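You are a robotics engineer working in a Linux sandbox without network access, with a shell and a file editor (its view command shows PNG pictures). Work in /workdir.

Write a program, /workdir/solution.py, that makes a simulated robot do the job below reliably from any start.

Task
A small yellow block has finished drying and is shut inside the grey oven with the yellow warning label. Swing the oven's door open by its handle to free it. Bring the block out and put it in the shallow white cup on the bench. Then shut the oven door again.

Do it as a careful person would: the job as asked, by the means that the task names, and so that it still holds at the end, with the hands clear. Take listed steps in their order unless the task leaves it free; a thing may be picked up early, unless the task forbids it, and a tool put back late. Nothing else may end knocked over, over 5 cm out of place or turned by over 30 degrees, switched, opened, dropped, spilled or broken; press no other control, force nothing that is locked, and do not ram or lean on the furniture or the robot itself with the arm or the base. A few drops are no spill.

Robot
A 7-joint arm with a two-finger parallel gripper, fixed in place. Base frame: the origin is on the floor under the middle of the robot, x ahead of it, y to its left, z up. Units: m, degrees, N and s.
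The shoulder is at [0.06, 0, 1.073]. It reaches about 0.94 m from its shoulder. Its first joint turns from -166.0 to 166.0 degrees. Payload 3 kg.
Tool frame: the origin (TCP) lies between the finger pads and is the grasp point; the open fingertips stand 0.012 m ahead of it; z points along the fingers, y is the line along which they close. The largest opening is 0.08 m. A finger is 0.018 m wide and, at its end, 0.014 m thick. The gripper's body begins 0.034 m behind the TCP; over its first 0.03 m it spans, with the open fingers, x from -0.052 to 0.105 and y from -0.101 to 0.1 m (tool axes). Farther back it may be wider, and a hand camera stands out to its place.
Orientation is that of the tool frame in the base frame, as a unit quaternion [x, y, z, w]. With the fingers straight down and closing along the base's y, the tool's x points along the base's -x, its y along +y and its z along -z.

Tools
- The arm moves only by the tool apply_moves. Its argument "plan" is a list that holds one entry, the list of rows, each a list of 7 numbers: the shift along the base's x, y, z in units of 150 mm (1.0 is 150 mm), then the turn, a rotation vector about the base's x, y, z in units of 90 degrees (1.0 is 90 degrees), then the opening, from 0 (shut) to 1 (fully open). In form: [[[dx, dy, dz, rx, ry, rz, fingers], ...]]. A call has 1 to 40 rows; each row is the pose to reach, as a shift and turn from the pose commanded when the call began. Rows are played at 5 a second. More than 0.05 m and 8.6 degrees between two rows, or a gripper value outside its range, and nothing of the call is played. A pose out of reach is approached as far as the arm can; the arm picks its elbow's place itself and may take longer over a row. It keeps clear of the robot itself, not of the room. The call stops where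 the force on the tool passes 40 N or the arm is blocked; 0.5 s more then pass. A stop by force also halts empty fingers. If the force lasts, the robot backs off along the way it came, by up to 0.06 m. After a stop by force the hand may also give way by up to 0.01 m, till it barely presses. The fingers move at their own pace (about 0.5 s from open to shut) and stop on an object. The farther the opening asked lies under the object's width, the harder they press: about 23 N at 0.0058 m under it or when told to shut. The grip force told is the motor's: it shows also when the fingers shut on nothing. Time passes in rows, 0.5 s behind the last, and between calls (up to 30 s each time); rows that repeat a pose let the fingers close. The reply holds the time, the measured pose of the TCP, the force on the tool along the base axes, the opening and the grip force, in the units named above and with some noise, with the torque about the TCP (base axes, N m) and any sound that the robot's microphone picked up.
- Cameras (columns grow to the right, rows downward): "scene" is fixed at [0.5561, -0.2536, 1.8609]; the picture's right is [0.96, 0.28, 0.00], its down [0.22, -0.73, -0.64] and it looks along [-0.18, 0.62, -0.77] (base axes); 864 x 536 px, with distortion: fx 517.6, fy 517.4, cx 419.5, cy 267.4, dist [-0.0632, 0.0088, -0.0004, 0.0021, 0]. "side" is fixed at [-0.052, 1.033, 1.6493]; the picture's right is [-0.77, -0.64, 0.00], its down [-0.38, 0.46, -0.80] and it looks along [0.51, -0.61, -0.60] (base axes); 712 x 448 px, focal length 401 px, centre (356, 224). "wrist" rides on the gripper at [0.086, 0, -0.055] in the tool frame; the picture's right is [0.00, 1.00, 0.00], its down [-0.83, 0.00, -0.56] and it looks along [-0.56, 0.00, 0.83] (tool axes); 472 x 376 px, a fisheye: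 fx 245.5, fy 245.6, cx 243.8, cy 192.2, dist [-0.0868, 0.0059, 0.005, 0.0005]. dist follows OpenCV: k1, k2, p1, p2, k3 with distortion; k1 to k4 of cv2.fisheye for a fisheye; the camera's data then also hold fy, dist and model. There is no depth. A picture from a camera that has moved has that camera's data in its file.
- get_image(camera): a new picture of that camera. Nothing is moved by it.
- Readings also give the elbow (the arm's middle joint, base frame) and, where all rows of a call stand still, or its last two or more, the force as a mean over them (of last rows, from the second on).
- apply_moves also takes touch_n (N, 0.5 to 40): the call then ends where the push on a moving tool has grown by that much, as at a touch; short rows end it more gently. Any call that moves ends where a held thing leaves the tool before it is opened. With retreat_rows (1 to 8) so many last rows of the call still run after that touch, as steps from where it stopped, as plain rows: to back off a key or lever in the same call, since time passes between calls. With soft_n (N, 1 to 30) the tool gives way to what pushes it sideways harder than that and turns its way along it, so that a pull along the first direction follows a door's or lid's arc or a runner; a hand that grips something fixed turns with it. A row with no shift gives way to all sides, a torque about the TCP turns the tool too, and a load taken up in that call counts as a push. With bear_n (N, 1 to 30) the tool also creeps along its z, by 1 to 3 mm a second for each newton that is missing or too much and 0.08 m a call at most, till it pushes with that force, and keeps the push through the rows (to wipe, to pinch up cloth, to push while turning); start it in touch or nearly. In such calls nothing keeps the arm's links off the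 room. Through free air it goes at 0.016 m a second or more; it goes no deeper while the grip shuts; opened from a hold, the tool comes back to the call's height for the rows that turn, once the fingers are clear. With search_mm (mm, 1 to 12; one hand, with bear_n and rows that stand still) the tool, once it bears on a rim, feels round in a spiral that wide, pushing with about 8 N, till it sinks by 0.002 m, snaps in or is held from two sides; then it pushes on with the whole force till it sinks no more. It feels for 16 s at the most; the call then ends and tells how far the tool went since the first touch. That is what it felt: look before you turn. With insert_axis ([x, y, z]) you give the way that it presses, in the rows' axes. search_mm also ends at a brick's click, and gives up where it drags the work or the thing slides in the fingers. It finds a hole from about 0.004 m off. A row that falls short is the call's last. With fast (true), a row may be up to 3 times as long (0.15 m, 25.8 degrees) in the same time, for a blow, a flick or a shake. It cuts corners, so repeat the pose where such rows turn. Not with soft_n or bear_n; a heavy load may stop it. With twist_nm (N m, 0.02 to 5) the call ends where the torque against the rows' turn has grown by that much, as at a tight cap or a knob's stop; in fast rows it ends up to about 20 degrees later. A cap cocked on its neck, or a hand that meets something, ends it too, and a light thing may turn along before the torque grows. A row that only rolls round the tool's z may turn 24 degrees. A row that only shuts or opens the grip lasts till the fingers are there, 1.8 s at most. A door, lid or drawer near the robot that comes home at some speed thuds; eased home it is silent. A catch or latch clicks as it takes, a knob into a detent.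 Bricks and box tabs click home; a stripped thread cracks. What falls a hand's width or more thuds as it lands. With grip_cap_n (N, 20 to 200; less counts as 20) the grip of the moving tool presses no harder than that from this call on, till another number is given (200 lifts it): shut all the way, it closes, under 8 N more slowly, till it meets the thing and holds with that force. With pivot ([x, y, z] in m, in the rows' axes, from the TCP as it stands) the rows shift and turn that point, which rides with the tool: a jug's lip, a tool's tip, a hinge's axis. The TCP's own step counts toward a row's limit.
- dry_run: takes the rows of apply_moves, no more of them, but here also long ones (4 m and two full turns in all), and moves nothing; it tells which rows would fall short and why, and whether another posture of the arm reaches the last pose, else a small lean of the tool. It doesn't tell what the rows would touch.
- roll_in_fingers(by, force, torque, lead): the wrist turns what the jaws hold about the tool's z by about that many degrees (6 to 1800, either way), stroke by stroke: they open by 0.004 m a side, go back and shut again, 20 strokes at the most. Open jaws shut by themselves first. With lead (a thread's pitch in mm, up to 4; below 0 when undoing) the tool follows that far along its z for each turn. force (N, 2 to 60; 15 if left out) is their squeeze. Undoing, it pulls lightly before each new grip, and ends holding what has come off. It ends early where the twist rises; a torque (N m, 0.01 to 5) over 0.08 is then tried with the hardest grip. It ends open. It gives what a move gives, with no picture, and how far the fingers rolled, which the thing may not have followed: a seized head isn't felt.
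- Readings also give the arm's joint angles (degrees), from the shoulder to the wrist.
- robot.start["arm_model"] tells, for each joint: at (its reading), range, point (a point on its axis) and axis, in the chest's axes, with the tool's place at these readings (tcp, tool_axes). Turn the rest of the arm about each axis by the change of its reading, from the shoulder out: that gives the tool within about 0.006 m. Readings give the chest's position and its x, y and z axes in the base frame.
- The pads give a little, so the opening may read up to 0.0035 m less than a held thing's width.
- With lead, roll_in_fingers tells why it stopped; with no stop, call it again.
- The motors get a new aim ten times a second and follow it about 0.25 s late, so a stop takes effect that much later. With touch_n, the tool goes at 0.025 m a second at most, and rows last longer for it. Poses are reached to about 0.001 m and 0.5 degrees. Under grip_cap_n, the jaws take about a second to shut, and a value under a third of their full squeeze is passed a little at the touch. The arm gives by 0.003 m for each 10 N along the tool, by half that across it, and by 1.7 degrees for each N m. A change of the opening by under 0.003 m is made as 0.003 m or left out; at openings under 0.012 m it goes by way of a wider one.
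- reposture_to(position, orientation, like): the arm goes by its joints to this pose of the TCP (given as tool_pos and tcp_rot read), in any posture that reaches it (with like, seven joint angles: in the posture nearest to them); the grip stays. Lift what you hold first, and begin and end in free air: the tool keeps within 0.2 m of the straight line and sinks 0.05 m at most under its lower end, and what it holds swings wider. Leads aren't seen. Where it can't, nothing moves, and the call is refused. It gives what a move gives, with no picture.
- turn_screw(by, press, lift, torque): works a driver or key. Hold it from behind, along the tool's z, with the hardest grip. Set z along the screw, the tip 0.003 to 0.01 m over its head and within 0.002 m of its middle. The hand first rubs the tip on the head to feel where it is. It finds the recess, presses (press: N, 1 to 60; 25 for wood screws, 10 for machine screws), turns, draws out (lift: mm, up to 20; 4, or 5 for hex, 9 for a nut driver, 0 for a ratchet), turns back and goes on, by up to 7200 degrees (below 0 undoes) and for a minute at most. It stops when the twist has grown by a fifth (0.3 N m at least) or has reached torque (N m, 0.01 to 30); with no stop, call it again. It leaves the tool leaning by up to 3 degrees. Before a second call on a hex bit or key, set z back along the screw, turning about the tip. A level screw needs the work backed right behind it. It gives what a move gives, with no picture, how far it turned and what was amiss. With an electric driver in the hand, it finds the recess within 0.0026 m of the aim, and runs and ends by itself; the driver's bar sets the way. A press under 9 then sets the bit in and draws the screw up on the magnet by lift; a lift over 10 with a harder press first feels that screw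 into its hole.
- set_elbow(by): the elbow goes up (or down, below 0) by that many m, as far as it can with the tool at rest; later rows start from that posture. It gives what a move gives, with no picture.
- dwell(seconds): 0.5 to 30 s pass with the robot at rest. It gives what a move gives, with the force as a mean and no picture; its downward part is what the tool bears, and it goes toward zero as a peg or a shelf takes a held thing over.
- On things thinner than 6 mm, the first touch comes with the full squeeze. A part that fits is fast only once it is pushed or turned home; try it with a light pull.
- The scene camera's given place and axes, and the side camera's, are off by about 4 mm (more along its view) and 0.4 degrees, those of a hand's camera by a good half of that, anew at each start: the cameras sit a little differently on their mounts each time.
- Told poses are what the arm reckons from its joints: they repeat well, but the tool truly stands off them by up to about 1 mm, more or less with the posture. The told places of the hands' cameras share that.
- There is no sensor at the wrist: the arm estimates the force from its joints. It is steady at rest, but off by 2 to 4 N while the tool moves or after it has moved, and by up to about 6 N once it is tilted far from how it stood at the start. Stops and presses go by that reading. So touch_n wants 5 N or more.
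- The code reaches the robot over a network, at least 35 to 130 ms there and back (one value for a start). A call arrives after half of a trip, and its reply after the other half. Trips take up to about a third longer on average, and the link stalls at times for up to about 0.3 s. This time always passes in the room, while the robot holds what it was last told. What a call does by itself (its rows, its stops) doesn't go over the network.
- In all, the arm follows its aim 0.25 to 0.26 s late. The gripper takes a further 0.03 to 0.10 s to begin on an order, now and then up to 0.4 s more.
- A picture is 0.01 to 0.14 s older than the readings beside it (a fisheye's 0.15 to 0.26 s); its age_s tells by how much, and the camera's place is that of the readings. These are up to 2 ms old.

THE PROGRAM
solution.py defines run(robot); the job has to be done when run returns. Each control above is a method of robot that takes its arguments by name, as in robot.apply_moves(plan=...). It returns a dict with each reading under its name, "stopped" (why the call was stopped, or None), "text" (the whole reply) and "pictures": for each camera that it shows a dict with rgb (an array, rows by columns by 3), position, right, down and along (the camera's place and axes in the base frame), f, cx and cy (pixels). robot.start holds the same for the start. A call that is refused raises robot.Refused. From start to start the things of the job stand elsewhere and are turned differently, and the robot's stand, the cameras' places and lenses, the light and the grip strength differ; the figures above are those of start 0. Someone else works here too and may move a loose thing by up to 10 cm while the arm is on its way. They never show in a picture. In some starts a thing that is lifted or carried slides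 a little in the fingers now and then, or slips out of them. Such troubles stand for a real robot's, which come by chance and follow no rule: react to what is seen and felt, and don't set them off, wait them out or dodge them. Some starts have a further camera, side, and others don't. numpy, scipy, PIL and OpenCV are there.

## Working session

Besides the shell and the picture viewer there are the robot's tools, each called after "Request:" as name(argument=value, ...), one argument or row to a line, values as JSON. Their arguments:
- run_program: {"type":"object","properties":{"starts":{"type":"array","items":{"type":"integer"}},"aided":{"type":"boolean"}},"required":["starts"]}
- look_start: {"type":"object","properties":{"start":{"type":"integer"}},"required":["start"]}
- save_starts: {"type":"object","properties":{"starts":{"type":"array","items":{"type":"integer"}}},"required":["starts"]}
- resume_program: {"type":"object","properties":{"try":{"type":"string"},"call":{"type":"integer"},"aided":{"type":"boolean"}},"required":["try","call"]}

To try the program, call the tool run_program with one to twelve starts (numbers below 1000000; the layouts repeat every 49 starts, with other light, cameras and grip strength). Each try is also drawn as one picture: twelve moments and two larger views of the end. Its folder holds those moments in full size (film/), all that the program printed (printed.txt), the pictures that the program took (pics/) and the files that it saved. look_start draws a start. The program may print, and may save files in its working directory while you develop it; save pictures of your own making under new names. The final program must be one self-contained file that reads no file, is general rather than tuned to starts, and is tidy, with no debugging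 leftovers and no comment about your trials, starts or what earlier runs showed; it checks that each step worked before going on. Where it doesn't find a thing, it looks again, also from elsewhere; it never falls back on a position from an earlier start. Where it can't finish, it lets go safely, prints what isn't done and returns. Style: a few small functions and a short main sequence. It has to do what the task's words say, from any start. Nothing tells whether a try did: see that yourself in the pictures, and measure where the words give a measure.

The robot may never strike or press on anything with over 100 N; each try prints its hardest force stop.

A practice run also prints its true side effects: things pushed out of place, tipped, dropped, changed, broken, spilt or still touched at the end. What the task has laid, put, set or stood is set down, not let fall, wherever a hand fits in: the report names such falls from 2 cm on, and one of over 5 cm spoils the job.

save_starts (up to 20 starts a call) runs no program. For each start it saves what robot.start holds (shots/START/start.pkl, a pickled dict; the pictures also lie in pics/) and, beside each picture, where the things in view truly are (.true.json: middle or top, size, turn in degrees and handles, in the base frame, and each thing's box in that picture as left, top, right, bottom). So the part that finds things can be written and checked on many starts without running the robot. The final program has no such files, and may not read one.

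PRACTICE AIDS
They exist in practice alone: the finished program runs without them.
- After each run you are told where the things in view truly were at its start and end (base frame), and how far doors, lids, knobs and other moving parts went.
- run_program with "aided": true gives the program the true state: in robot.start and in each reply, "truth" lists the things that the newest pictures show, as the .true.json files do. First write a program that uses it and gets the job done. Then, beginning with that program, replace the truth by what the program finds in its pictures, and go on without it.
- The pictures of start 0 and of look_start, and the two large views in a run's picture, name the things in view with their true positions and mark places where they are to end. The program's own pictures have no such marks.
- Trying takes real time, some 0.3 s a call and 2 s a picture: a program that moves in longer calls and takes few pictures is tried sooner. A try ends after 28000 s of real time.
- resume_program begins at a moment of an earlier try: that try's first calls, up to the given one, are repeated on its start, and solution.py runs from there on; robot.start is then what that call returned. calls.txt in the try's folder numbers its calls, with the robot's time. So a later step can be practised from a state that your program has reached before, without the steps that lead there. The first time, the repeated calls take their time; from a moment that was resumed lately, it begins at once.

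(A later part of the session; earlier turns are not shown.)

Request:
run_program(
  starts=[589,599,600,372],
)

```text
start 589: the program ran to its end; ended at 840 s after 383 calls; force stops 0; side effects: none; picture: runs/056_start589/film.png
truly, at the start (base frame, m): drying oven door middle [0.869, 0.152, 1.073], turned to 0.0 degrees (shut 0.0, open 110.0); glue cup top [0.802, 0.45, 0.804], turned 108.0 degrees
truly, at the end (base frame, m): drying oven door middle [0.869, 0.152, 1.073], turned to 0.0 degrees (shut 0.0, open 110.0); glue block middle [0.799, 0.451, 0.816], turned 17.0 degrees; glue cup top [0.802, 0.45, 0.804], turned 108.0 degrees; board sample middle [0.687, -0.38, 0.802], turned -91.0 degrees; pressure gauge needle middle [0.826, -0.365, 0.875], turned to -0.0 degrees (shut 0.0, open 270.0); pump button middle [0.844, -0.48, 0.895], slid to -0.0 (shut 0.0, open 0.003); board sample middle [0.688, -0.18, 0.802], turned -90.0 degrees; board sample middle [0.688, -0.58, 0.802], turned -90.0 degrees; sample clamp ring middle [0.988, -0.48, 1.042], slid to 0.0 (shut 0.0, open 0.042); sample clamp lever middle [1.025, -0.48, 1.232], turned to 0.0 degrees (shut 0.0, open 80.0)
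truly, parts that move: drying oven door turns from 0 (shut) to 110 (open) degrees: 0 at the start, 0 to 104.4 on the way, 0 at the end; small made-up carton front flap turns from 0 (shut) to 150 (open) degrees: 100 at the start, 100 to 100 on the way, 100 at the end; drying oven power switch turns from -12 (shut) to 12 (open) degrees: -12 at the start, -12 to -12 on the way, -12 at the end; sample balance side door slides from 0 (shut) to 108 (open) mm: 0 at the start, 0 to 0 on the way, 0 at the end; sample balance tare button slides from 0 (shut) to 2 (open) mm: -0 at the start, -0 to -0 on the way, -0 at the end; drying oven wall switch turns from -12 (shut) to 12 (open) degrees: 12 at the start, 12 to 12 on the way, 12 at the end; sample clamp lever turns from 0 (shut) to 80 (open) degrees: 0 at the start, 0 to 0 on the way, 0 at the end; sample clamp ring slides from 0 (shut) to 42 (open) mm: 0 at the start, 0 to 0 on the way, 0 at the end
drop at 0.22 -44
Trouble with the block: forced drop
The block lies in the cup and the oven is shut.

start 599: the program ran to its end; ended at 940 s after 442 calls; force stops 0; side effects: none; picture: runs/056_start599/film.png
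truly, at the start (base frame, m): drying oven door middle [0.869, 0.202, 1.073], turned to 0.0 degrees (shut 0.0, open 110.0); glue cup top [0.74, 0.425, 0.804], turned -79.0 degrees
truly, at the end (base frame, m): drying oven door middle [0.869, 0.202, 1.073], turned to 0.0 degrees (shut 0.0, open 110.0); glue block middle [0.743, 0.424, 0.816], turned 151.0 degrees; glue cup top [0.74, 0.425, 0.804], turned -79.0 degrees; board sample middle [0.689, -0.33, 0.802], turned -90.0 degrees; pressure gauge needle middle [0.826, -0.315, 0.875], turned to -0.0 degrees (shut 0.0, open 270.0); pump button middle [0.844, -0.43, 0.895], slid to -0.0 (shut 0.0, open 0.003); gauge zero button middle [0.844, -0.49, 0.895], slid to -0.0 (shut 0.0, open 0.003); board sample middle [0.688, -0.13, 0.802], turned -90.0 degrees; board sample middle [0.688, -0.53, 0.802], turned -90.0 degrees; board strength tester power switch middle [0.843, -0.555, 0.894], turned to -12.0 degrees (shut -12.0, open 12.0); sample clamp ring middle [0.988, -0.43, 1.042], slid to 0.0 (shut 0.0, open 0.042); sample clamp lever middle [1.025, -0.43, 1.232], turned to 0.0 degrees (shut 0.0, open 80.0)
truly, parts that move: drying oven door turns from 0 (shut) to 110 (open) degrees: 0 at the start, 0 to 105 on the way, 0 at the end; small made-up carton front flap turns from 0 (shut) to 150 (open) degrees: 100 at the start, 100 to 100 on the way, 100 at the end; drying oven power switch turns from -12 (shut) to 12 (open) degrees: -12 at the start, -12 to -12 on the way, -12 at the end; sample balance side door slides from 0 (shut) to 108 (open) mm: 0 at the start, 0 to 0 on the way, 0 at the end; sample balance tare button slides from 0 (shut) to 2 (open) mm: -0 at the start, -0 to -0 on the way, -0 at the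 end; sample clamp lever turns from 0 (shut) to 80 (open) degrees: 0 at the start, 0 to 0 on the way, 0 at the end; small made-up carton left flap turns from 0 (shut) to 150 (open) degrees: 100 at the start, 100 to 100 on the way, 100 at the end; small made-up carton right flap turns from 0 (shut) to 150 (open) degrees: 100 at the start, 100 to 100 on the way, 100 at the end
drop at 0.22 -44
Trouble with the block: forced drop
The block lies in the cup and the oven is shut.

start 600: the program ran to its end; ended at 1405 s after 602 calls; force stops 0; side effects: sample was pushed out of place; sample was dropped, not set down; picture: runs/056_start600/film.png
truly, at the start (base frame, m): drying oven door middle [0.819, 0.152, 1.073], turned to 0.0 degrees (shut 0.0, open 110.0); glue cup top [0.63, 0.514, 0.804], turned -11.0 degrees
truly, at the end (base frame, m): drying oven door middle [0.819, 0.152, 1.073], turned to -0.0 degrees (shut 0.0, open 110.0); glue block middle [0.63, 0.511, 0.821], turned -136.0 degrees; glue cup top [0.63, 0.514, 0.804], turned -11.0 degrees; board sample middle [0.558, 0.073, 0.802], turned -134.0 degrees; board sample middle [0.638, -0.18, 0.802], turned -90.0 degrees; drying oven power switch middle [0.823, 0.3, 0.864], turned to -12.0 degrees (shut -12.0, open 12.0)
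truly, parts that move: drying oven door turns from 0 (shut) to 110 (open) degrees: 0 at the start, 0 to 104.2 on the way, -0 at the end; drying oven power switch turns from -12 (shut) to 12 (open) degrees: -12 at the start, -12 to -12 on the way, -12 at the end; sample balance side door slides from 0 (shut) to 108 (open) mm: 0 at the start, 0 to 0 on the way, 0 at the end; sample balance tare button slides from 0 (shut) to 2 (open) mm: -0 at the start, -0 to -0 on the way, -0 at the end; sample clamp lever turns from 0 (shut) to 80 (open) degrees: 0 at the start, 0 to 0 on the way, 0 at the end; pressure gauge needle turns from 0 (shut) to 270 (open) degrees: -0 at the start, -0 to -0 on the way, -0 at the end; pump button slides from 0 (shut) to 3 (open) mm: -0 at the start, -0 to -0 on the way, -0 at the end; gauge zero button slides from 0 (shut) to 3 (open) mm: -0 at the start, -0 to -0 on the way, -0 at the end
drop at 0.09 30
Trouble with the block: forced drop
Trouble with the block: the arm was stopped on its way: the held thing left the tool; the commanded pose is now the measured one
The block has slipped from the fingers.
The block lies in the cup and the oven is shut.
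Trouble with the cardboard sample: there is no clear way to take the card
Trouble with the cardboard sample: there is no clear way to take the card
Trouble with the cardboard sample: there is no clear way to take the card
Trouble with the cardboard sample: there is no clear way to take the card
Trouble with the cardboard sample: there is no clear way to take the card
Trouble with the cardboard sample: there is no clear way to take the card
Trouble with the cardboard sample: there is no clear way to take the card
Trouble with the cardboard sample: there is no clear way to take the card
Trouble with the cardboard sample: there is no clear way to take the card
Trouble with the cardboard sample: there is no clear way to take the card
Trouble with the cardboard sample: there is no clear way to take the card
Trouble with the cardboard sample: there is no clear way to take the card
Not done: put the cardboard sample back (it does not lie as it did).

start 372: the program crashed; ended at 195 s after 90 calls; force stops 0; side effects: sample was pushed out of place; picture: runs/056_start372/film.png
truly, at the start (base frame, m): drying oven door middle [0.651, -0.506, 1.073], turned to 0.0 degrees (shut 0.0, open 110.0); glue cup top [0.85, -0.243, 0.804], turned 39.0 degrees
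truly, at the end (base frame, m): drying oven door middle [0.315, -0.542, 1.073], turned to 105.5 degrees (shut 0.0, open 110.0); glue cup top [0.85, -0.243, 0.804], turned 39.0 degrees; board sample middle [0.096, -0.712, 0.802], turned -142.0 degrees; board sample middle [0.006, -0.897, 0.802], turned -135.0 degrees; board sample middle [0.288, -0.614, 0.802], turned -135.0 degrees; pressure gauge needle middle [0.256, -0.842, 0.875], turned to -0.0 degrees (shut 0.0, open 270.0); pump button middle [0.187, -0.936, 0.895], slid to -0.0 (shut 0.0, open 0.003); gauge zero button middle [0.144, -0.979, 0.895], slid to -0.0 (shut 0.0, open 0.003); board strength tester power switch middle [0.097, -1.024, 0.894], turned to -12.0 degrees (shut -12.0, open 12.0)
truly, parts that move: drying oven door turns from 0 (shut) to 110 (open) degrees: 0 at the start, 0 to 105.5 on the way, 105.5 at the end; small made-up carton front flap turns from 0 (shut) to 150 (open) degrees: 100 at the start, 100 to 100 on the way, 100 at the end; drying oven power switch turns from -12 (shut) to 12 (open) degrees: -12 at the start, -12 to -12 on the way, -12 at the end; small made-up carton right flap turns from 0 (shut) to 150 (open) degrees: 100 at the start, 100 to 100 on the way, 100 at the end; sample balance side door slides from 0 (shut) to 108 (open) mm: 0 at the start, 0 to 0 on the way, 0 at the end; sample balance tare button slides from 0 (shut) to 2 (open) mm: -0 at the start, -0 to -0 on the way, -0 at the end; pressure gauge needle turns from 0 (shut) to 270 (open) degrees: -0 at the start, -0 to -0 on the way, -0 at the end; drying oven wall switch turns from -12 (shut) to 12 (open) degrees: 12 at the start, 12 to 12 on the way, 12 at the end
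drop at 0.07 0
Traceback (most recent call last):
  File "solution.py", line 1477, in run
    try: globals().get('experiment', _run)(SPY)
         ~~~~~~~~~~~~~~~~~~~~~~~~~~~~~~~~~^^^^^
  File "solution.py", line 1422, in run
    if carry_out(arm, ("find the oven", find_oven), ("find the cup", find_cup), ("open the door", open_door),
       ~~~~~~~~~^^^^^^^^^^^^^^^^^^^^^^^^^^^^^^^^^^^^^^^^^^^^^^^^^^^^^^^^^^^^^^^^^^^^^^^^^^^^^^^^^^^^^^^^^^^^^
  File "solution.py", line 1412, in carry_out
    step(arm)
    ~~~~^^^^^
  File "solution.py", line 1343, in move_block
    fetch_block(arm, block, attempts)
    ~~~~~~~~~~~^^^^^^^^^^^^^^^^^^^^^^
  File "solution.py", line 1324, in fetch_block
    return stroke(arm, task, best, press_with_finger) if best else rake(arm, block)
                                                                   ~~~~^^^^^^^^^^^^
  File "solution.py", line 1456, in w
    try: r = f(*a, **k)
             ~^^^^^^^^^
  File "solution.py", line 1226, in rake
    stroke(arm, task, best, press_with_card)
    ~~~~~~^^^^^^^^^^^^^^^^^^^^^^^^^^^^^^^^^^
  File "solution.py", line 1494, in stroke
    arm.transfer(p.joints)
                 ^^^^^^^^
AttributeError: 'NoneType' object has no attribute 'joints'
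```

```bash
cd /workdir; ls; ls dev; wc -l src/*.py; cp -r src dev/src_056; cat src/e_job.py
```

```text
dev
pics
runs
shots
solution.py
src
start0
a0.txt
a1.txt
blocks.pkl
c1.py
c10.py
c11.py
c12.py
c13.py
c14.py
c15.py
c16.py
c17.py
c18.py
c19.py
c2.py
c20.py
c21.py
c22.py
c23.py
c24.py
c25.py
c26.py
c27.py
c28.py
c29.py
c3.py
c30.py
c31.py
c4.py
c40.py
c42.py
c42b.py
c43.py
c44.py
c45.py
c46.py
c47.py
c48.py
c49.py
c5.py
c50.py
c51.py
c52.py
c53.py
c54.py
c55.py
c56.py
c57.py
c58.py
c59.py
c6.py
c60.py
c7.py
c8.py
c9.py
calls.py
chk.py
data.pkl
dev.pkl
dev.py
dev2.py
dr.py
ds.py
e1.py
e10.py
e11.py
e12.py
e13.py
e2.py
e3.py
e4.py
e41.py
e42.py
e45.py
e46.py
e47.py
e48.py
e49.py
e5.py
e50.py
e51.py
e52.py
e53.py
e55.py
e56.py
e57.py
e58.py
e59.py
e6.py
e60.py
e7.py
e8.py
e9.py
ed.py
f1.py
f2.py
geo.py
idn.py
idn2.py
kin.py
labelp.pkl
lib.py
lib0.py
lost.png
m0.png
m1.png
m2.png
m3.png
mont.py
o.png
o0.txt
o1.py
o1.txt
o10.py
o2.py
o2.txt
o3.py
o4.py
o49_11.txt
o49_25.txt
o49_29.txt
o49_37.txt
o49_5.txt
o5.py
o6.py
o7.py
o8.py
o9.py
ov.py
ov_tmp.py
p40.py
p41.py
p42.py
pl.py
r.png
r1.py
r2.py
r3.py
r4.py
r5.py
rect.py
s0.png
sm.sh
spy.py
spy2.py
src_021
src_029
src_034
src_036
src_041
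src_042
src_050
src_054
src_055
src_old
survey.pkl
t.png
tab.py
tile.py
tr.sh
unused.py
w0.png
x1.py
x2.py
x3.py
x_cup.py
x_drag.py
x_drop.py
x_drop2.py
x_drop3.py
x_hover.py
x_spin.py
  310 src/a_model.py
  248 src/b_plan.py
  256 src/c_see.py
  131 src/d_arm.py
  483 src/e_job.py
 1428 total
# ---------------------------------------------------------------- finding things

LOOKOUT_POSTURE = np.array([0, -40, 0, 115, 0, 80, -45])  # drawn in, with the camera facing outward
BENCH_SPOTS = [(-0.1, 0.5), (-0.15, 0.15), (0.05, 0.53), (-0.17, 0.85), (-0.17, -0.25)]


def look_down(arm, place, distance):
    return arm.look([*place[:2], BENCH_Z + 0.02], (distance, distance + 0.2), (-90, 90), (55, 90))


def look_into_oven(arm, place, distance):
    return arm.look([*place[:2], SHELF_Z + 0.015], (distance, distance + 0.3), (-35, 35), (15, 65))


def look_at_label(arm, heading):
    """The door's angle and the label's patch, seen from one side; None if it is not seen."""
    door = arm.model.door
    return spot_door(arm.look(placed(LABEL_MIDDLE, [0, 0, door]), (0.24, 0.4),
                              (door + heading - 20, door + heading + 20), (20, 55)))


def find_oven(arm):
    model = arm.model
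    frame = spot_oven([View(picture, model.oven) for picture in arm.robot.start["pictures"].values()])
    for bearing in (0, 45, 90, -45, -90):
        if frame is None:
            arm.transfer(LOOKOUT_POSTURE + bearing * np.eye(7)[0])
            frame = spot_oven([arm.view(camera) for camera in arm.cameras])
    if frame is None:
        raise Trouble("the oven's label is nowhere to be seen")
    model.oven, model.bench_boxes, model.door_boxes = frame, BENCH, DOOR
    sightings = filter(None, (look_at_label(arm, heading) for heading in (-32, 32, 0, -20, 20)))
    patches = [patch for _, patch in itertools.islice(sightings, 2)]
    better, misfit = fit(patches, LABEL, np.zeros(3)) if patches else (None, np.inf)
    if misfit > 1:
        raise Trouble("the oven's label cannot be made out from close by")
    model.oven = np.r_[placed(np.r_[better[:2], 0], frame)[:2], frame[2] + better[2]]


def find_door(arm):
    """Take the door's angle from its label, unless that agrees with where the hand left it open."""
    for heading in (-25, 0, 25):
        sighting = look_at_label(arm, heading)
        if sighting:
            if sighting[0] < 10 or abs(sighting[0] - arm.model.door) > 4:
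                arm.model.door = max(sighting[0], 0.0)
            return
    raise Trouble("the door's label cannot be seen")


def find_cup(arm):
    for spot in BENCH_SPOTS:
        view = look_down(arm, spot, 0.36)
        cup = spot_cup(view, spot, 0.4)
        if cup is not None:
            arm.model.cup, arm.tint = cup, arm.tint * bench_tint(view, spot)
            return
    raise Trouble("the cup is nowhere to be seen")


def find_block(arm):
    """Look closely where the block was last; failing that, search the oven and the bench for it."""
    model = arm.model
    searches = [(look_into_oven, (0.14, y), 0.3) for y in (0.21, 0.3)] + [(look_down, s, 0.36) for s in BENCH_SPOTS]
    for look, place, distance in [(None, None, None)] + searches:
        if look:
            model.block = spot_block(look(arm, place, distance), model.cup, place)
        if model.block is None:
            continue
        if model.block.floor == SHELF_Z:
            view = look_into_oven(arm, model.block.middle, 0.16)
        else:
            view = look_down(arm, model.block.middle, 0.22)
            cup = spot_cup(view, model.cup, 0.12)
            model.cup = model.cup if cup is None else cup
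        model.block = spot_block(view, model.cup, model.block.middle)
        if model.block:
            return model.block
    raise Trouble("the block is nowhere to be seen")


def find_card(arm):
    """Look closely where the sample was last; failing that, search the bench for it."""
    for spot in [None] + BENCH_SPOTS:
        card = spot_card(look_down(arm, spot, 0.36), spot, 0.4) if spot else arm.card
        card = card and spot_card(look_down(arm, card, 0.26), card, 0.15)
        if card:
            arm.card, arm.card_home = card, arm.card_home or card
            return card
    raise Trouble("the cardboard sample is nowhere to be seen")


# ---------------------------------------------------------------- the door

def pull_handle(arm, ends):
    """Swing the door by its handle. The hand yields along the door to what it feels."""
    def yielded(poses):
        return shifted(poses, arm.give * turn(Z, poses[..., DOOR_ANGLE])[..., Y])

    model = arm.model
    path = arm.begin(door_task(model.door, ends))
    arm.give = np.clip(arm.give, -0.008, 0.008)
    try:
        arm.go(yielded(path[1]))
        arm.go(yielded(path[2]), touch_n=12)
        arm.set_gap(0, bearing=True)
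        for poses in np.split(path[3:19], 8):
            if abs(arm.width - HANDLE_WIDTH) > 0.004:
                raise Trouble("the handle is not in the fingers")
            arm.give += 0.0001 * arm.force @ turn(Z, model.door)[:, Y]
            arm.go(yielded(poses), 0.012, bearing=True)
            model.door = poses[-1, DOOR_ANGLE]
        if model.door < 10:
            arm.feel([0.02, 0, 0], 8)
            model.door = 0.0
    finally:
        arm.set_gap(path[0, GAP])
        arm.back_off(0.07)


def swing_door(arm, ends, good):
    """Swing the door to an angle within ends, till it is seen to stand within the good range."""
    for _ in range(4):
        try:
            pull_handle(arm, ends)
        except Trouble as trouble:
            print("Trouble with the door:", trouble)
        find_door(arm)
        if good[0] <= arm.model.door <= good[1]:
            return
    raise Trouble(f"the door stays at {arm.model.door:.0f} degrees")


def open_door(arm):
    swing_door(arm, (80, 105), (75, 115))


def shut_door(arm):
    swing_door(arm, (1.5, 1.5), (0, 3))


# ---------------------------------------------------------------- sliding things on the bench

def slide(arm, task, best=None):
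    path = arm.begin(task, best)
    try:
        arm.go(path[1], touch_n=12)
        arm.feel([0, 0, -0.008], 5)
        sunk = shifted(path[4:6], [0, 0, arm.place[Z] - path[1, Z] + 0.0015])
        arm.go(np.r_[path[2:4], sunk], 0.008, touch_n=20)
    finally:
        arm.nudge([0, 0, 0.07])


def drag_block(arm, block):
    """Draw a block that the fingers cannot get round toward the free part of the bench."""
    top = block.middle + [0, 0, block.size[Z] / 2]
    ends = top + 0.06 * columns(*COMPASS, 0)
    slide(arm, slide_task(arm.model, DRAG, top, top, ends[arm.model.spare_bench(ends).argmax()]))


def slide_card(arm, card, goal):
    """Push a card till its middle is at the x of goal, and tell how it lies then. If need be, drag it first."""
    model = arm.model
    neighbours = [model.cup, *OTHER_CARDS] + [placed(LABEL_MIDDLE, [0, 0, model.door])] * int(model.door > 45)
    for _ in range(8):
        if abs(card.x - goal) < 0.008:
            return card
        top, way = np.array([card.x, card.y, BENCH_Z + CARD_THICKNESS]), np.array([goal - card.x, 0, 0])
        start = top - unit(way) * (placed(CARD, [0, 0, card.yaw])[:, X].max() + 0.015)
        task = slide_task(model, PUSH, top, start, top + way - unit(way) * CARD_SIDE / 2)
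        aside = min((card.y - thing[Y] for thing in neighbours), key=abs)
        best = plan(model, task, arm.joints) if abs(aside) > 0.15 else None
        if best is None:
            way = np.clip(way, -0.07, 0.07) if abs(aside) > 0.15 else np.array([0, np.copysign(0.07, aside), 0])
            task = slide_task(model, DRAG, top, top, top + way)
        slide(arm, task, best)
        arm.card = tuple(top + way)
        card = find_card(arm)
    raise Trouble("the cardboard sample does not slide")


# ---------------------------------------------------------------- drawing the block within reach

def stroke(arm, task, best, press):
    """Draw the block forward; press(arm, poses) gives the stroke's poses at the right height."""
    path = arm.begin(task, best)
    try:
        arm.go(path[1:15], 0.012, touch_n=15)
        arm.go(press(arm, path[15:]), 0.008, bearing=True)
        arm.model.block = arm.model.block._replace(middle=arm.model.block.middle + path[-1, :3] - path[15, :3])
    finally:
        if arm.place[X] > path[3, X] - 0.005:
            arm.nudge([0, 0, path[3, Z] - arm.place[Z]])
            arm.go(path[3])
        arm.go(path[0])


def press_with_finger(arm, poses):
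    arm.feel([0, 0, -0.012], 5)
    poses = shifted(poses, [0, 0, min(arm.place[Z] - poses[0, Z], 0.001) - 0.0025])
    arm.go(poses[0], bearing=True)
    return poses


def press_with_card(_, poses):
    """The card turns in the fingers before any force is felt, so the hand sinks as it goes."""
    return shifted(poses, columns(0, 0, -0.004 - 0.04 * (poses[0, X] - poses[:, X])))


def plan_rake(arm, block):
    """The pinch, the task and the plan of a stroke with a card; a safer pinch reaches less far."""
    options = []
    for pinch in PINCHES:
        arm.model.balls = cover(card_outline(pinch))
        task = rake_task(arm.model, block, pinch)
        best = plan(arm.model, task, arm.joints, rounds=24, tries=2)
        if best:
            options.append((best.cost - 200 * pinch.depth, pinch, task, best))
    arm.model.balls = cover()
    if not options:
        raise Trouble("the block lies out of reach")
    return min(options, key=lambda option: option[0])[1:]


@contextmanager
def holding_card(arm, path, pinch):
    """Pinch a card and lift it along a path; let go of it at the end."""
    arm.go(path[1:3], touch_n=12)
    arm.set_gap(0)
    try:
        if arm.width < CARD_THICKNESS / 2:
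            raise Trouble("the cardboard sample is not in the fingers")
        arm.model.balls = cover(card_outline(pinch))
        arm.go(path[3:], 0.015)
        yield
    finally:
        arm.release(path[0, GAP])
        arm.back_off(0.06)


def lay_card(arm, path, joints):
    """Lay the card down by a path that would take it, from the posture at that path's end."""
    arm.transfer(joints)
    arm.go(path[:2:-1], 0.015)
    arm.go(shifted(path[2], [0, 0, 0.0005]), 0.008)
    arm.card = (OVERHANG_X, path[2, Y])


def carry_card(arm, card, side, y, yaw, new_side):
    """Pinch a card with the hand rolled to one side, and lay it square at the edge, turned as asked."""
    model = arm.model
    lay = plan(model, pinch_task(model, (OVERHANG_X, y, yaw), TURNING_PINCH, (new_side, new_side)), arm.joints)
    if lay is None:
        raise Trouble("there is no clear way to lay the card down")
    path = arm.begin(pinch_task(model, card, TURNING_PINCH, (side, side)))
    with holding_card(arm, path, TURNING_PINCH):
        lay_card(arm, lay.path, model.follow(lay.joints[None], lay.path[None])[0, -1])


def reach_for_card(arm, pinch):
    """The path that takes the card, with the arm at its beginning. A card that lies too askew is laid anew."""
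    for side, yaw in ((1, -90), (-1, 0), (1, -90)):
        card = slide_card(arm, find_card(arm), OVERHANG_X)
        task = pinch_task(arm.model, card, pinch, (-1, 1))
        best = plan(arm.model, task, arm.joints)
        if best:
            return arm.begin(task, best)
        if plan(arm.model, pinch_task(arm.model, card, TURNING_PINCH, (side, side)), arm.joints):
            carry_card(arm, card, side, TURNING_Y, yaw, side)
    raise Trouble("there is no clear way to take the card")


def rake(arm, block):
    """Take a cardboard sample from the bench's edge, draw the block forward with it and lay it down again."""
    pinch, task, best = plan_rake(arm, block)
    path = reach_for_card(arm, pinch._replace(skew=pinch.skew - CARD_DROOP))
    with holding_card(arm, path, pinch):
        lifted = arm.joints
        try:
            stroke(arm, task, best, press_with_card)
        finally:
            path[:, YAW] -= 1.5 * CARD_DROOP * np.sign(path[:, ROLL])  # the stroke has turned the card up
            lay_card(arm, path, lifted)
            if arm.feel([0.02, 0, 0]):
                arm.nudge([-0.002, 0, 0])


# ---------------------------------------------------------------- the block

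def take_block(arm, block, task, best, sure):
    """Grip the block and lift it out; unless its place is sure, look at it once more on the way."""
    path = arm.begin(task, best)
    grip, way_out = path[4].copy(), path[:1]
    try:
        arm.go(path[1:3], touch_n=12)
        if not sure and not shows_block(arm.view(), block):
            raise Trouble("the block is not where it was")
        way_out = path[7:]
        arm.go(path[3:5], touch_n=12)
        arm.set_gap(0)
        if not -0.005 < arm.width - block_width(block, grip[YAW]) < 0.008:
            arm.set_gap(grip[GAP])
            raise Trouble("the block is not squarely in the fingers")
        corners = block.middle + SIGNS * block.size / 2 @ turn(Z, block.yaw).T
        grip[GAP] = arm.width + 0.0045
        arm.hold(Held(grip, (corners - grip[:3]) @ tool_axes(grip), block.size))
        arm.go(path[5], 0.005)
    finally:
        arm.go(way_out, 0.012)


def hover_over_cup(arm):
    """The path that lowers the held block into the cup, with the arm at its top; None if there is none."""
    model = arm.model
    for _ in range(4):
        task = put_task(model, arm.held, [(value, value) for value in model.cup[:2]], CUP_FLOOR_Z)
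        best = plan(model, task, arm.joints, tries=2)
        if best is None:
            return None
        path, thought = arm.begin(task, best), model.cup
        cup = spot_cup(arm.view(), thought, 0.13)
        if cup is None:
            find_cup(arm)
            continue
        model.cup = cup
        if np.linalg.norm(cup - thought) < 0.02 and model.can_follow(arm.joints, shifted(path, cup - thought)):
            return shifted(path, cup - thought)
    return None


def lower_block(arm, path, floor):
    """Lower the held block to a floor and let go; tell whether it got down there."""
    depth = path[-1, Z] - (0.001 if floor == CUP_FLOOR_Z else 0.007)  # deeper, the fingers would jam in the cup
    try:
        if arm.steer(*arm.model.to_base(path[:-1]), 0.01, touch_n=10):
            for _ in range(2):
                if arm.place[Z] > path[-1, Z] + 0.001:
                    arm.feel([0, 0, depth - arm.place[Z]])
        if arm.place[Z] < path[-1, Z] + (0.012 if floor == CUP_FLOOR_Z else 0.025) or not arm.loaded():
            arm.model.block = block_at(arm.place, 0.0, arm.held.size, floor)
            arm.release(path[0, GAP])
            if arm.width < arm.gap - 0.001:
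                arm.set_gap(0)
                arm.nudge([0, 0, 0.007])
                arm.set_gap(path[0, GAP])
    finally:
        arm.nudge([0, 0, path[0, Z] - arm.place[Z]])
    return arm.held is None


def put_block(arm):
    """Set the block down in the cup or, if the grip does not suit that, on the bench for a new grip."""
    path = hover_over_cup(arm) if arm.held.grip[TILT] < 35 else None
    if path is None or not lower_block(arm, path, CUP_FLOOR_Z):
        path = arm.begin(put_task(arm.model, arm.held, [(-0.2, -0.07), (0.1, 0.6)], BENCH_Z))
        if not lower_block(arm, path, BENCH_Z):
            raise Trouble("something is in the block's way")


def fetch_block(arm, block, attempts):
    """Take the block, or else draw it nearer: with a finger where that reaches, or with a card."""
    model, on_shelf = arm.model, block.floor == SHELF_Z
    vain = [name for name, place in attempts if np.linalg.norm(block.middle - place) < 0.012]

    def attempt(task, rounds):
        """A plan for a task; after two tries that left the block on its spot, the next way has a turn."""
        attempts.append((task.name, block.middle))
        return None if on_shelf and vain.count(task.name) % 3 == 2 else plan(model, task, arm.joints, rounds, tries=2)

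    task = pick_task(model, block)
    best = None if on_shelf and block.middle[X] > 0.13 else attempt(task, 16)
    if best:
        return take_block(arm, block, task, best, sure=task.name in vain)
    if not on_shelf:
        return drag_block(arm, block)
    task = stroke_task(model, block, fingertip, (35, 75), (0.001, FULL_OPENING), 0)
    best = attempt(task, 24)
    return stroke(arm, task, best, press_with_finger) if best else rake(arm, block)


def move_block(arm):
    """Do the next thing that the block's place calls for, till it is seen lying in the cup."""
    attempts, troubles = [], 0
    for _ in range(36):
        try:
            if arm.loaded():
                put_block(arm)
                continue
            if arm.held:
                print("The block has slipped from the fingers.")
                arm.model.block = block_at(arm.place, 0.0, arm.held.size, BENCH_Z)
                arm.cup_home = arm.model.cup if arm.cup_home is None else arm.cup_home
            arm.release(FULL_OPENING)
            block = find_block(arm)
            if block.floor == CUP_FLOOR_Z:
                return
            fetch_block(arm, block, attempts)
        except Trouble as trouble:
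            print("Trouble with the block:", trouble)
            troubles += 1
            if troubles > 11:
                break
    raise Trouble("the block has not been seen in the cup")


# ---------------------------------------------------------------- tidying up

def return_cup(arm):
    """Push the cup back if a falling block has knocked it from its place."""
    model, home = arm.model, arm.cup_home
    for _ in range(4):
        if np.linalg.norm(home - model.cup) < 0.03:
            return
        forward, below_rim = unit(home - model.cup), np.array([0, 0, -0.017])
        start, end = model.cup - 0.07 * forward + below_rim, home - 0.05 * forward + below_rim
        model.cup = home
        slide(arm, slide_task(model, PUSH, start, start, end))
        find_cup(arm)
    raise Trouble("the cup does not slide")


def relay_card(arm, card):
    """Lay a card anew: turned over or by a quarter if it needs that, and else in its own place at the edge."""
    card = slide_card(arm, slide_card(arm, card, arm.card_home.x), OVERHANG_X)  # the pushes square it up
    side = 1 if card.quarters in (1, 2) else -1
    if card.quarters is None:
        carry_card(arm, card, side, TURNING_Y, 0, -side)
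    elif card.quarters or side * card.yaw > SQUARE:
        carry_card(arm, card, side, TURNING_Y, -90 * side, side)
    else:
        carry_card(arm, card, side, arm.card_home.y, 0, side)


def return_card(arm):
    """Push the borrowed sample back to its place; if it has fallen, first lay it right."""
    home = arm.card_home
    for _ in range(12):
        try:
            card = find_card(arm)
            if card.quarters != 0 or abs(card.yaw - home.yaw) > 20 or abs(card.y - home.y) > 0.035:
                relay_card(arm, card)
            elif abs(card.x - home.x) > 0.015:
                slide_card(arm, card, home.x)
            else:
                return
        except Trouble as trouble:
            print("Trouble with the cardboard sample:", trouble)
    raise Trouble("it does not lie as it did")


# ---------------------------------------------------------------- the job

def let_go(arm):
    """Set down a block that is still in the fingers."""
    try:
        if arm.loaded():
            put_block(arm)
    except (Trouble, arm.robot.Refused) as trouble:
        print("The block is still in the fingers:", trouble)


def carry_out(arm, *steps):
    """Take the steps in their order, and tell whether all have worked."""
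    for number, (_, step) in enumerate(steps):
        try:
            step(arm)
        except (Trouble, arm.robot.Refused) as trouble:
            let_go(arm)
            print(f"Not done: {', '.join(name for name, _ in steps[number:])} ({trouble}).")
            return False
    return True


def run(robot):
    arm = Arm(robot)
    if carry_out(arm, ("find the oven", find_oven), ("find the cup", find_cup), ("open the door", open_door),
                 ("put the block into the cup", move_block), ("shut the door", shut_door)):
        print("The block lies in the cup and the oven is shut.")
    if arm.card_home is not None:
        carry_out(arm, ("put the cardboard sample back", return_card))
    if arm.cup_home is not None:
        carry_out(arm, ("put the cup back", return_cup))
```

```bash
cd /workdir; cat src/a_model.py
```

```text
"""Open the drying oven, put its yellow block into the white cup and shut the oven again.

The oven is found by its yellow label. Everything else is reckoned in the oven's frame: the origin
lies on the floor under the door's hinge, x points into the oven, y toward the handle and z up.
Each move is first tried on a model of the arm and the bench, and each step is checked afterwards.
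Units are m, degrees and N.
"""
import itertools
from collections import namedtuple
from contextlib import contextmanager

import cv2
import numpy as np
from scipy.optimize import least_squares
from scipy.spatial.transform import Rotation

# ---------------------------------------------------------------- sizes of the things

BENCH_Z, SHELF_Z, OVEN_FLOOR_Z, BENCH_EDGE_X = 0.80, 1.02, 0.93, -0.276
LABEL_MIDDLE, LABEL_HALF = np.array([0.0, 0.159, 1.150]), np.array([0.0, 0.055, 0.025])
RED_PARTS = np.array([[0.016, 0.212, 0.865], [0.010, 0.361, 0.865]])  # display and switch
HANDLE_X, HANDLE_Y, HANDLE_WIDTH = -0.036, 0.380, 0.012
CUP_RADIUS, CUP_RIM_Z, CUP_FLOOR_Z = 0.0485, 0.845, 0.804
BLOCK_SIZES = [(0.050, 0.035, 0.025), (0.050, 0.025, 0.035), (0.035, 0.025, 0.050)]  # as it may lie
BLOCK_BEVEL = 0.0035
CARD_SIDE, CARD_THICKNESS = 0.13, 0.004  # the cardboard samples that lie in a row on the bench
CARD_SPOT, OTHER_CARDS = (-0.18, -0.32), [(-0.18, -0.12), (-0.18, -0.52)]  # the middle one is borrowed

# Obstacles: lowest corner, highest corner and the radius by which the box is grown.
BENCH = [
    ((BENCH_EDGE_X, -3, 0), (3, 3, BENCH_Z), 0),        # bench
    ((-3, -3, 0), (3, 3, 0.62), 0),                     # all that is much lower
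    ((0.016, 0.002, 0.8), (0.41, 0.028, 1.231), 0),     # oven: hinge wall
    ((0.016, 0.396, 0.8), (0.41, 0.422, 1.231), 0),     # handle wall
    ((0.016, 0.002, 1.206), (0.41, 0.422, 1.231), 0),   # roof
    ((0.016, 0.002, 0.8), (0.41, 0.422, OVEN_FLOOR_Z), 0),
    ((0.023, 0.002, 1.0), (0.41, 0.422, SHELF_Z), 0),
    ((0.008, 0.35, 0.85), (0.016, 0.372, 0.88), 0.008),  # power switch
    ((-0.115, 0.65, 0.8), (0.22, 0.85, 0.88), 0.005),   # balance and its glass case
    ((-0.02, 0.645, 0.8), (0.22, 0.855, 1.12), 0.005),
    ((-0.04, -0.7, 0.8), (0.5, -0.21, 1.35), 0),        # tester
    ((-0.08, 1.2, 0.8), (0.5, 2.0, 1.25), 0),           # parcel scale
    ((0.18, -3, 1.231), (3, 3, 3), 0),                  # chimney and wall shelf
    ((-3, -3, 0), (-1.35, 3, 3), 0),                    # far side of the aisle
]
DOOR = [
    ((0.001, 0.0, 0.915), (0.015, 0.422, 1.231), 0),
    ((HANDLE_X, HANDLE_Y, 1.08), (0, HANDLE_Y, 1.20), HANDLE_WIDTH / 2),
]
# The robot's stand, its mast and the mast's head, reckoned from the shoulder.
STAND = ([((0, 0, -0.6), (0, 0, -0.56), 0.25), ((-0.22, 0.16, -0.4), (-0.22, 0.16, 0.42), 0.035)]
         + [((-0.195, y, 0.467), (-0.195, y, 0.467), 0.068) for y in (0.11, 0.16, 0.21)])

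# ---------------------------------------------------------------- the arm's model

# For each joint: offset along x, offset along z, twist, and sign and zero of its reading.
JOINTS = [(0, 0, 0, 1, 0), (0, 0, -90, 1, 0), (0, 0.316, 90, 1, 0), (0.0825, 0, 90, -1, 0),
          (-0.0825, 0.384, -90, 1, 0), (0, 0, 90, -1, 180), (0.088, 0, 90, 1, 45)]
JOINT_SIGNS = np.array([joint[3] for joint in JOINTS])
JOINT_RANGE = np.array([(-164, 164), (-99, 99), (-164, 164), (28, 172), (-164, 164), (-33, 160),
                        (-209, 119)], float).T
SHOULDER = (0.06, 0, 0)  # from the chest
WRIST_TO_TCP, FULL_OPENING, TOOL = 0.207, 0.08, 7
CAMERA_PLACE, CAMERA_PITCH = np.array([0.086, 0, -0.055]), 34.0
FINGERS_DOWN = np.diag([-1.0, 1.0, -1.0])

# Balls that cover the robot: x, y, z and radius in mm, in the frame of their link.
LINK_BALLS = {
    0: [(0, 0, -160, 62), (0, 0, -95, 60), (0, -30, -30, 60), (0, -75, 0, 57)],
    1: [(0, 0, 30, 60), (0, 0, 75, 57), (0, -60, 40, 57), (0, -120, 10, 58), (0, -170, 0, 58)],
    2: [(0, 0, -100, 60), (20, 10, -55, 57), (55, 40, -25, 55), (82, 60, 0, 53)],
    3: [(0, 0, 0, 55), (0, 0, 60, 53), (-40, 35, 35, 55), (-75, 70, 5, 57), (-82, 110, 0, 57)],
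    4: [(0, 0, -230, 57), (0, 30, -190, 52), (0, 65, -150, 38), (0, 80, -110, 36),
        (0, 88, -65, 38), (0, 85, -5, 50), (0, 40, 0, 50)],
    5: [(0, 0, 0, 50), (45, 0, 0, 47), (88, 45, 0, 48), (88, 5, 0, 48)],
}
HAND_BALLS = (
    [(0, 0, z, 46) for z in (-180, -155, -132)] + [(x, -68, -130, 24) for x in (-15, 15)]
    + [(0, 75, -118, 14), (0, 0, -105, 33), (60, 0, -83, 12)] + [(90, y, -66, 19) for y in (-9, 9)]
    + [(0, y, z, 25) for y in (-77, -46, -15, 15, 46, 77) for z in (-88, -60)]
    + [(x, y, -43, 9) for x in (-10, 10) for y in (-93, -70, -48, -24, 0, 24, 48, 70, 93)]
    + [(x, y, z, 9) for x in (-11, 11) for y in (-94, 93) for z in (-58, -72, -86, -100)]
    + [(-48, y, -51, 5) for y in (-12, 12)] + [(-36, 0, -66, 19)])
FINGER_BALLS = [(x, y, z, 3) for x in (-7, 7)  # y counts from the pad's face
                for y, z in ((3, 10), (12, 10), (12, -3), (17.5, -14), (20.5, -19), (23.5, -25))]


Balls = namedtuple("Balls", "link place radius side room")
Block = namedtuple("Block", "middle yaw size floor")
Card = namedtuple("Card", "x y yaw quarters")  # the quarter turns of its print; None if it lies face down
Held = namedtuple("Held", "grip corners size")  # the pose that took the block; its corners in the tool
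FORBIDDEN = 100.0  # the least cost of what cannot be done


def cover(load=()):
    """The robot's balls and the points of a held load, each with the room that it wants."""
    rows = [(link, *ball, 0, 10) for link, balls in LINK_BALLS.items() for ball in balls]
    rows += [(TOOL, *ball, 0, 5) for ball in HAND_BALLS]
    rows += [(TOOL, x, side * y, z, r, side, 2) for side in (-1, 1) for x, y, z, r in FINGER_BALLS]
    rows += [(TOOL, *(1000 * point), 0, 0, 2) for point in load]
    link, x, y, z, radius, side, room = np.array(rows).T
    return Balls(link.astype(int), np.c_[x, y, z] / 1000, radius / 1000, side, room / 1000)


# A path is an array of poses with these columns; DOOR_ANGLE and GAP say how the door and the
# fingers stand at that pose.
X, Y, Z, YAW, TILT, ROLL, DOOR_ANGLE, GAP = range(8)


class Trouble(Exception):
    """A step has not worked."""


def turn(axis, degrees):
    """Rotation matrices about X, Y or Z."""
    angle = np.radians(degrees)
    i, j = (axis + 1) % 3, (axis + 2) % 3
    matrix = np.zeros(np.shape(angle) + (3, 3))
    matrix[..., axis, axis] = 1
    matrix[..., i, i] = matrix[..., j, j] = np.cos(angle)
    matrix[..., j, i], matrix[..., i, j] = np.sin(angle), -np.sin(angle)
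    return matrix


def turned(matrix, vector):
    return (matrix @ np.asarray(vector, float)[..., None])[..., 0]


def columns(*values):
    return np.stack(np.broadcast_arrays(*values), -1).astype(float)


def pose_at(place, yaw, tilt, roll, door, gap):
    return columns(*np.moveaxis(place, -1, 0), yaw, tilt, roll, door, gap)


def tool_axes(pose):
    """The fingers point down, roll about themselves, tilt toward +x and turn about the vertical."""
    return (turn(Z, pose[..., YAW]) @ turn(Y, -pose[..., TILT]) @ FINGERS_DOWN
            @ turn(Z, pose[..., ROLL]))


def shifted(pose, shift):
    moved = pose.copy()
    moved[..., :3] += shift
    return moved


def backed_off(pose, distance):
    return shifted(pose, -distance * tool_axes(pose)[..., Z])


def through(corners, steps):
    """Straight legs through the corners, each with its number of steps."""
    legs = [corners[0][..., None, :]]
    for start, end, count in zip(corners, corners[1:], steps):
        share = np.arange(1, count + 1)[:, None] / count
        legs.append(start[..., None, :] + share * (end - start)[..., None, :])
    return np.concatenate(legs, -2)


def box_distance(points, low, high, radius):
    """Distance of points (x, y and z first) from a grown box, below zero inside it."""
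    over = [np.maximum(np.float32(a) - p, p - np.float32(b)) for p, a, b in zip(points, low, high)]
    outside = np.sqrt(sum(np.maximum(o, 0) ** 2 for o in over))
    return outside + np.minimum(np.maximum(np.maximum(over[0], over[1]), over[2]), 0) - radius


def bench_room(points):
    """How far points on the bench lie from its edge and from all that is fixed to it."""
    x, y = points[..., X], points[..., Y]
    return np.min([x - BENCH_EDGE_X] + [box_distance((x, y, BENCH_Z + 0.03 + 0 * x), *box)
                                        for box in BENCH[2:]], axis=0)


class Model:
    """Where the robot, the door, the cup and the block stand in the oven's frame."""

    def __init__(self, shoulder):
        self.shoulder = shoulder
        self.oven = np.zeros(3)  # x and y of the hinge, and the oven's yaw, in the base frame
        self.bench_boxes, self.door_boxes = [], []
        self.door = 0.0
        self.cup = self.block = None
        self.balls = cover()

    def loaded(self):
        return (self.balls.radius == 0).any()

    def spare_bench(self, points):
        """How far points on the bench lie from its edge, from what is fixed and from what is loose."""
        return np.min([bench_room(points)] + [np.linalg.norm(points[..., :2] - thing[:2], axis=-1) - CUP_RADIUS
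                                              for thing in (self.cup, *OTHER_CARDS)], axis=0)

    def from_base(self, point):
        return (point - np.r_[self.oven[:2], 0]) @ turn(Z, self.oven[2])

    def to_base(self, pose):
        """Place and axes of the tool in the base frame."""
        heading = turn(Z, self.oven[2])
        return turned(heading, pose[..., :3]) + np.r_[self.oven[:2], 0], heading @ tool_axes(pose)

    def frames(self, joints):
        """Origins and axes of the seven links and of the tool."""
        place, axes = self.from_base(self.shoulder), turn(Z, -self.oven[2])
        places, all_axes = [], []
        for angle, (a, d, twist, sign, zero) in zip(np.moveaxis(joints, -1, 0), JOINTS):
            axes = axes @ turn(X, twist) @ turn(Z, 0 * angle)
            place = place + a * axes[..., X] + d * axes[..., Z]
            axes = axes @ turn(Z, sign * angle + zero)
            places.append(place)
            all_axes.append(axes)
        places.append(place + WRIST_TO_TCP * axes[..., Z])
        all_axes.append(axes @ turn(Z, 135))
        return np.stack(places, -2), np.stack(all_axes, -3)

    def reach(self, joints, pose, rounds):
        """Move the joints to the pose by the least motion, as the arm's own control does."""
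        goal = tool_axes(pose)
        for _ in range(rounds):
            places, axes = self.frames(joints)
            hinges = axes[:, :TOOL, :, Z] * JOINT_SIGNS[:, None]
            effect = np.concatenate(
                [np.cross(hinges, places[:, TOOL:] - places[:, :TOOL]), 0.3 * hinges], -1)
            error = np.c_[pose[:, :3] - places[:, TOOL],
                          0.15 * np.cross(axes[:, TOOL], goal, axis=1).sum(-1)]
            damped = effect.swapaxes(1, 2) @ effect + 1e-5 * np.eye(6)
            step = np.degrees(effect @ np.linalg.solve(damped, error[..., None]))[..., 0]
            step /= np.maximum(1, np.abs(step).max(1, keepdims=True) / 30)
            joints = np.clip(joints + step, *JOINT_RANGE)
        return joints

    def follow(self, joints, paths):
        """The joints at each pose of each path."""
        track = [joints]
        for pose in paths.swapaxes(0, 1)[1:]:
            track.append(self.reach(track[-1], pose, 3))
        return np.stack(track, 1)

    def ball_places(self, track, gap):
        places, axes = self.frames(track)
        points = np.empty((3,) + track.shape[:-1] + self.balls.link.shape, np.float32)
        for link in set(self.balls.link):
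            part = self.balls.link == link
            spots = axes[..., link, :, :] @ self.balls.place[part].T + places[..., link, :, None]
            if link == TOOL:
                spots += axes[..., TOOL, :, Y, None] * (np.asarray(gap)[..., None, None] / 2
                                                        * self.balls.side[part])
            points[..., part] = np.moveaxis(spots, -2, 0)
        return points

    def room(self, points, door):
        """The distance of points (x, y and z first) from the door and from all that is fixed."""
        x, y, z = points
        stand = [(self.from_base(self.shoulder + low), self.from_base(self.shoulder + high), radius)
                 for low, high, radius in STAND]
        angle = np.radians(door, dtype=np.float32)[..., None]
        on_door = (x * np.cos(angle) + y * np.sin(angle), y * np.cos(angle) - x * np.sin(angle), z)
        free = np.ones_like(x)
        for where, boxes in ((points, self.bench_boxes + stand), (on_door, self.door_boxes)):
            for box in boxes:
                np.minimum(free, box_distance(where, *box), out=free)
        return free

    def clearance(self, points, door):
        """The free room round each ball, with the balls at these points."""
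        x, y, z = points
        free = self.room(points, door)
        if self.cup is not None:
            off_wall = np.hypot(x - self.cup[X], y - self.cup[Y]) - CUP_RADIUS
            free = np.minimum(free, np.hypot(off_wall, np.maximum(z - CUP_RIM_Z, 0)) - 0.004)
        if self.block is not None:
            body = (self.balls.side == 0) & (self.balls.radius > 0)
            local = np.moveaxis(points[..., body], 0, -1) - self.block.middle
            local = np.moveaxis(local @ turn(Z, self.block.yaw), -1, 0)
            free[..., body] = np.minimum(
                free[..., body], box_distance(local, -self.block.size / 2, self.block.size / 2, 0))
        far = (self.balls.link >= 5) & (self.balls.side == 0)
        for ball in np.flatnonzero(self.balls.link <= 2):
            apart = np.sqrt(((points[..., far] - points[..., ball, None]) ** 2).sum(0))
            free[..., far] = np.minimum(free[..., far], apart - self.balls.radius[ball] - 0.02)
        return free - self.balls.radius

    def risk(self, track, door, gap):
        """A cost for each track, which is FORBIDDEN or more if the track cannot be driven."""
        free = self.clearance(self.ball_places(track, gap), door)
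        room = free.min(-2) / self.balls.room - 0.5
        to_stops = np.minimum(track - JOINT_RANGE[0], JOINT_RANGE[1] - track).min(-2) / 6 - 1
        margins = np.concatenate([room, to_stops], -1)
        fault = np.maximum(-margins, 0).max(-1)
        near = np.exp(-np.maximum(margins, 0))
        cramped_start = (np.clip(0.03 - free[:, 0].min(-1), 0, 0.03) / 0.01) ** 2
        return near.max(-1) + 0.3 * near.sum(-1) + cramped_start + (fault > 0) * (FORBIDDEN + 10 * fault)

    def path_cost(self, joints, paths):
        track = self.follow(joints, paths)
        places, axes = self.frames(track)
        miss = (np.abs(places[..., TOOL, :] - paths[..., :3]).max((1, 2))
                + 0.1 * np.abs(axes[..., TOOL, :, :] - tool_axes(paths)).max((1, 2, 3)))
        jerks = np.abs(np.diff(track, axis=1, prepend=track[:, :1])).max(2)
        cost = ((jerks / 25) ** 4).sum(1) + (miss > 0.002) * (10 * FORBIDDEN + 1000 * miss)
        reached = miss <= 0.002
        cost[reached] += self.risk(track[reached], paths[reached, :, DOOR_ANGLE],
                                   paths[reached, :, GAP])
        return cost

    def can_follow(self, joints, path):
        return self.path_cost(self.reach(joints[None], path[:1], 4), path[None])[0] < FORBIDDEN
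```

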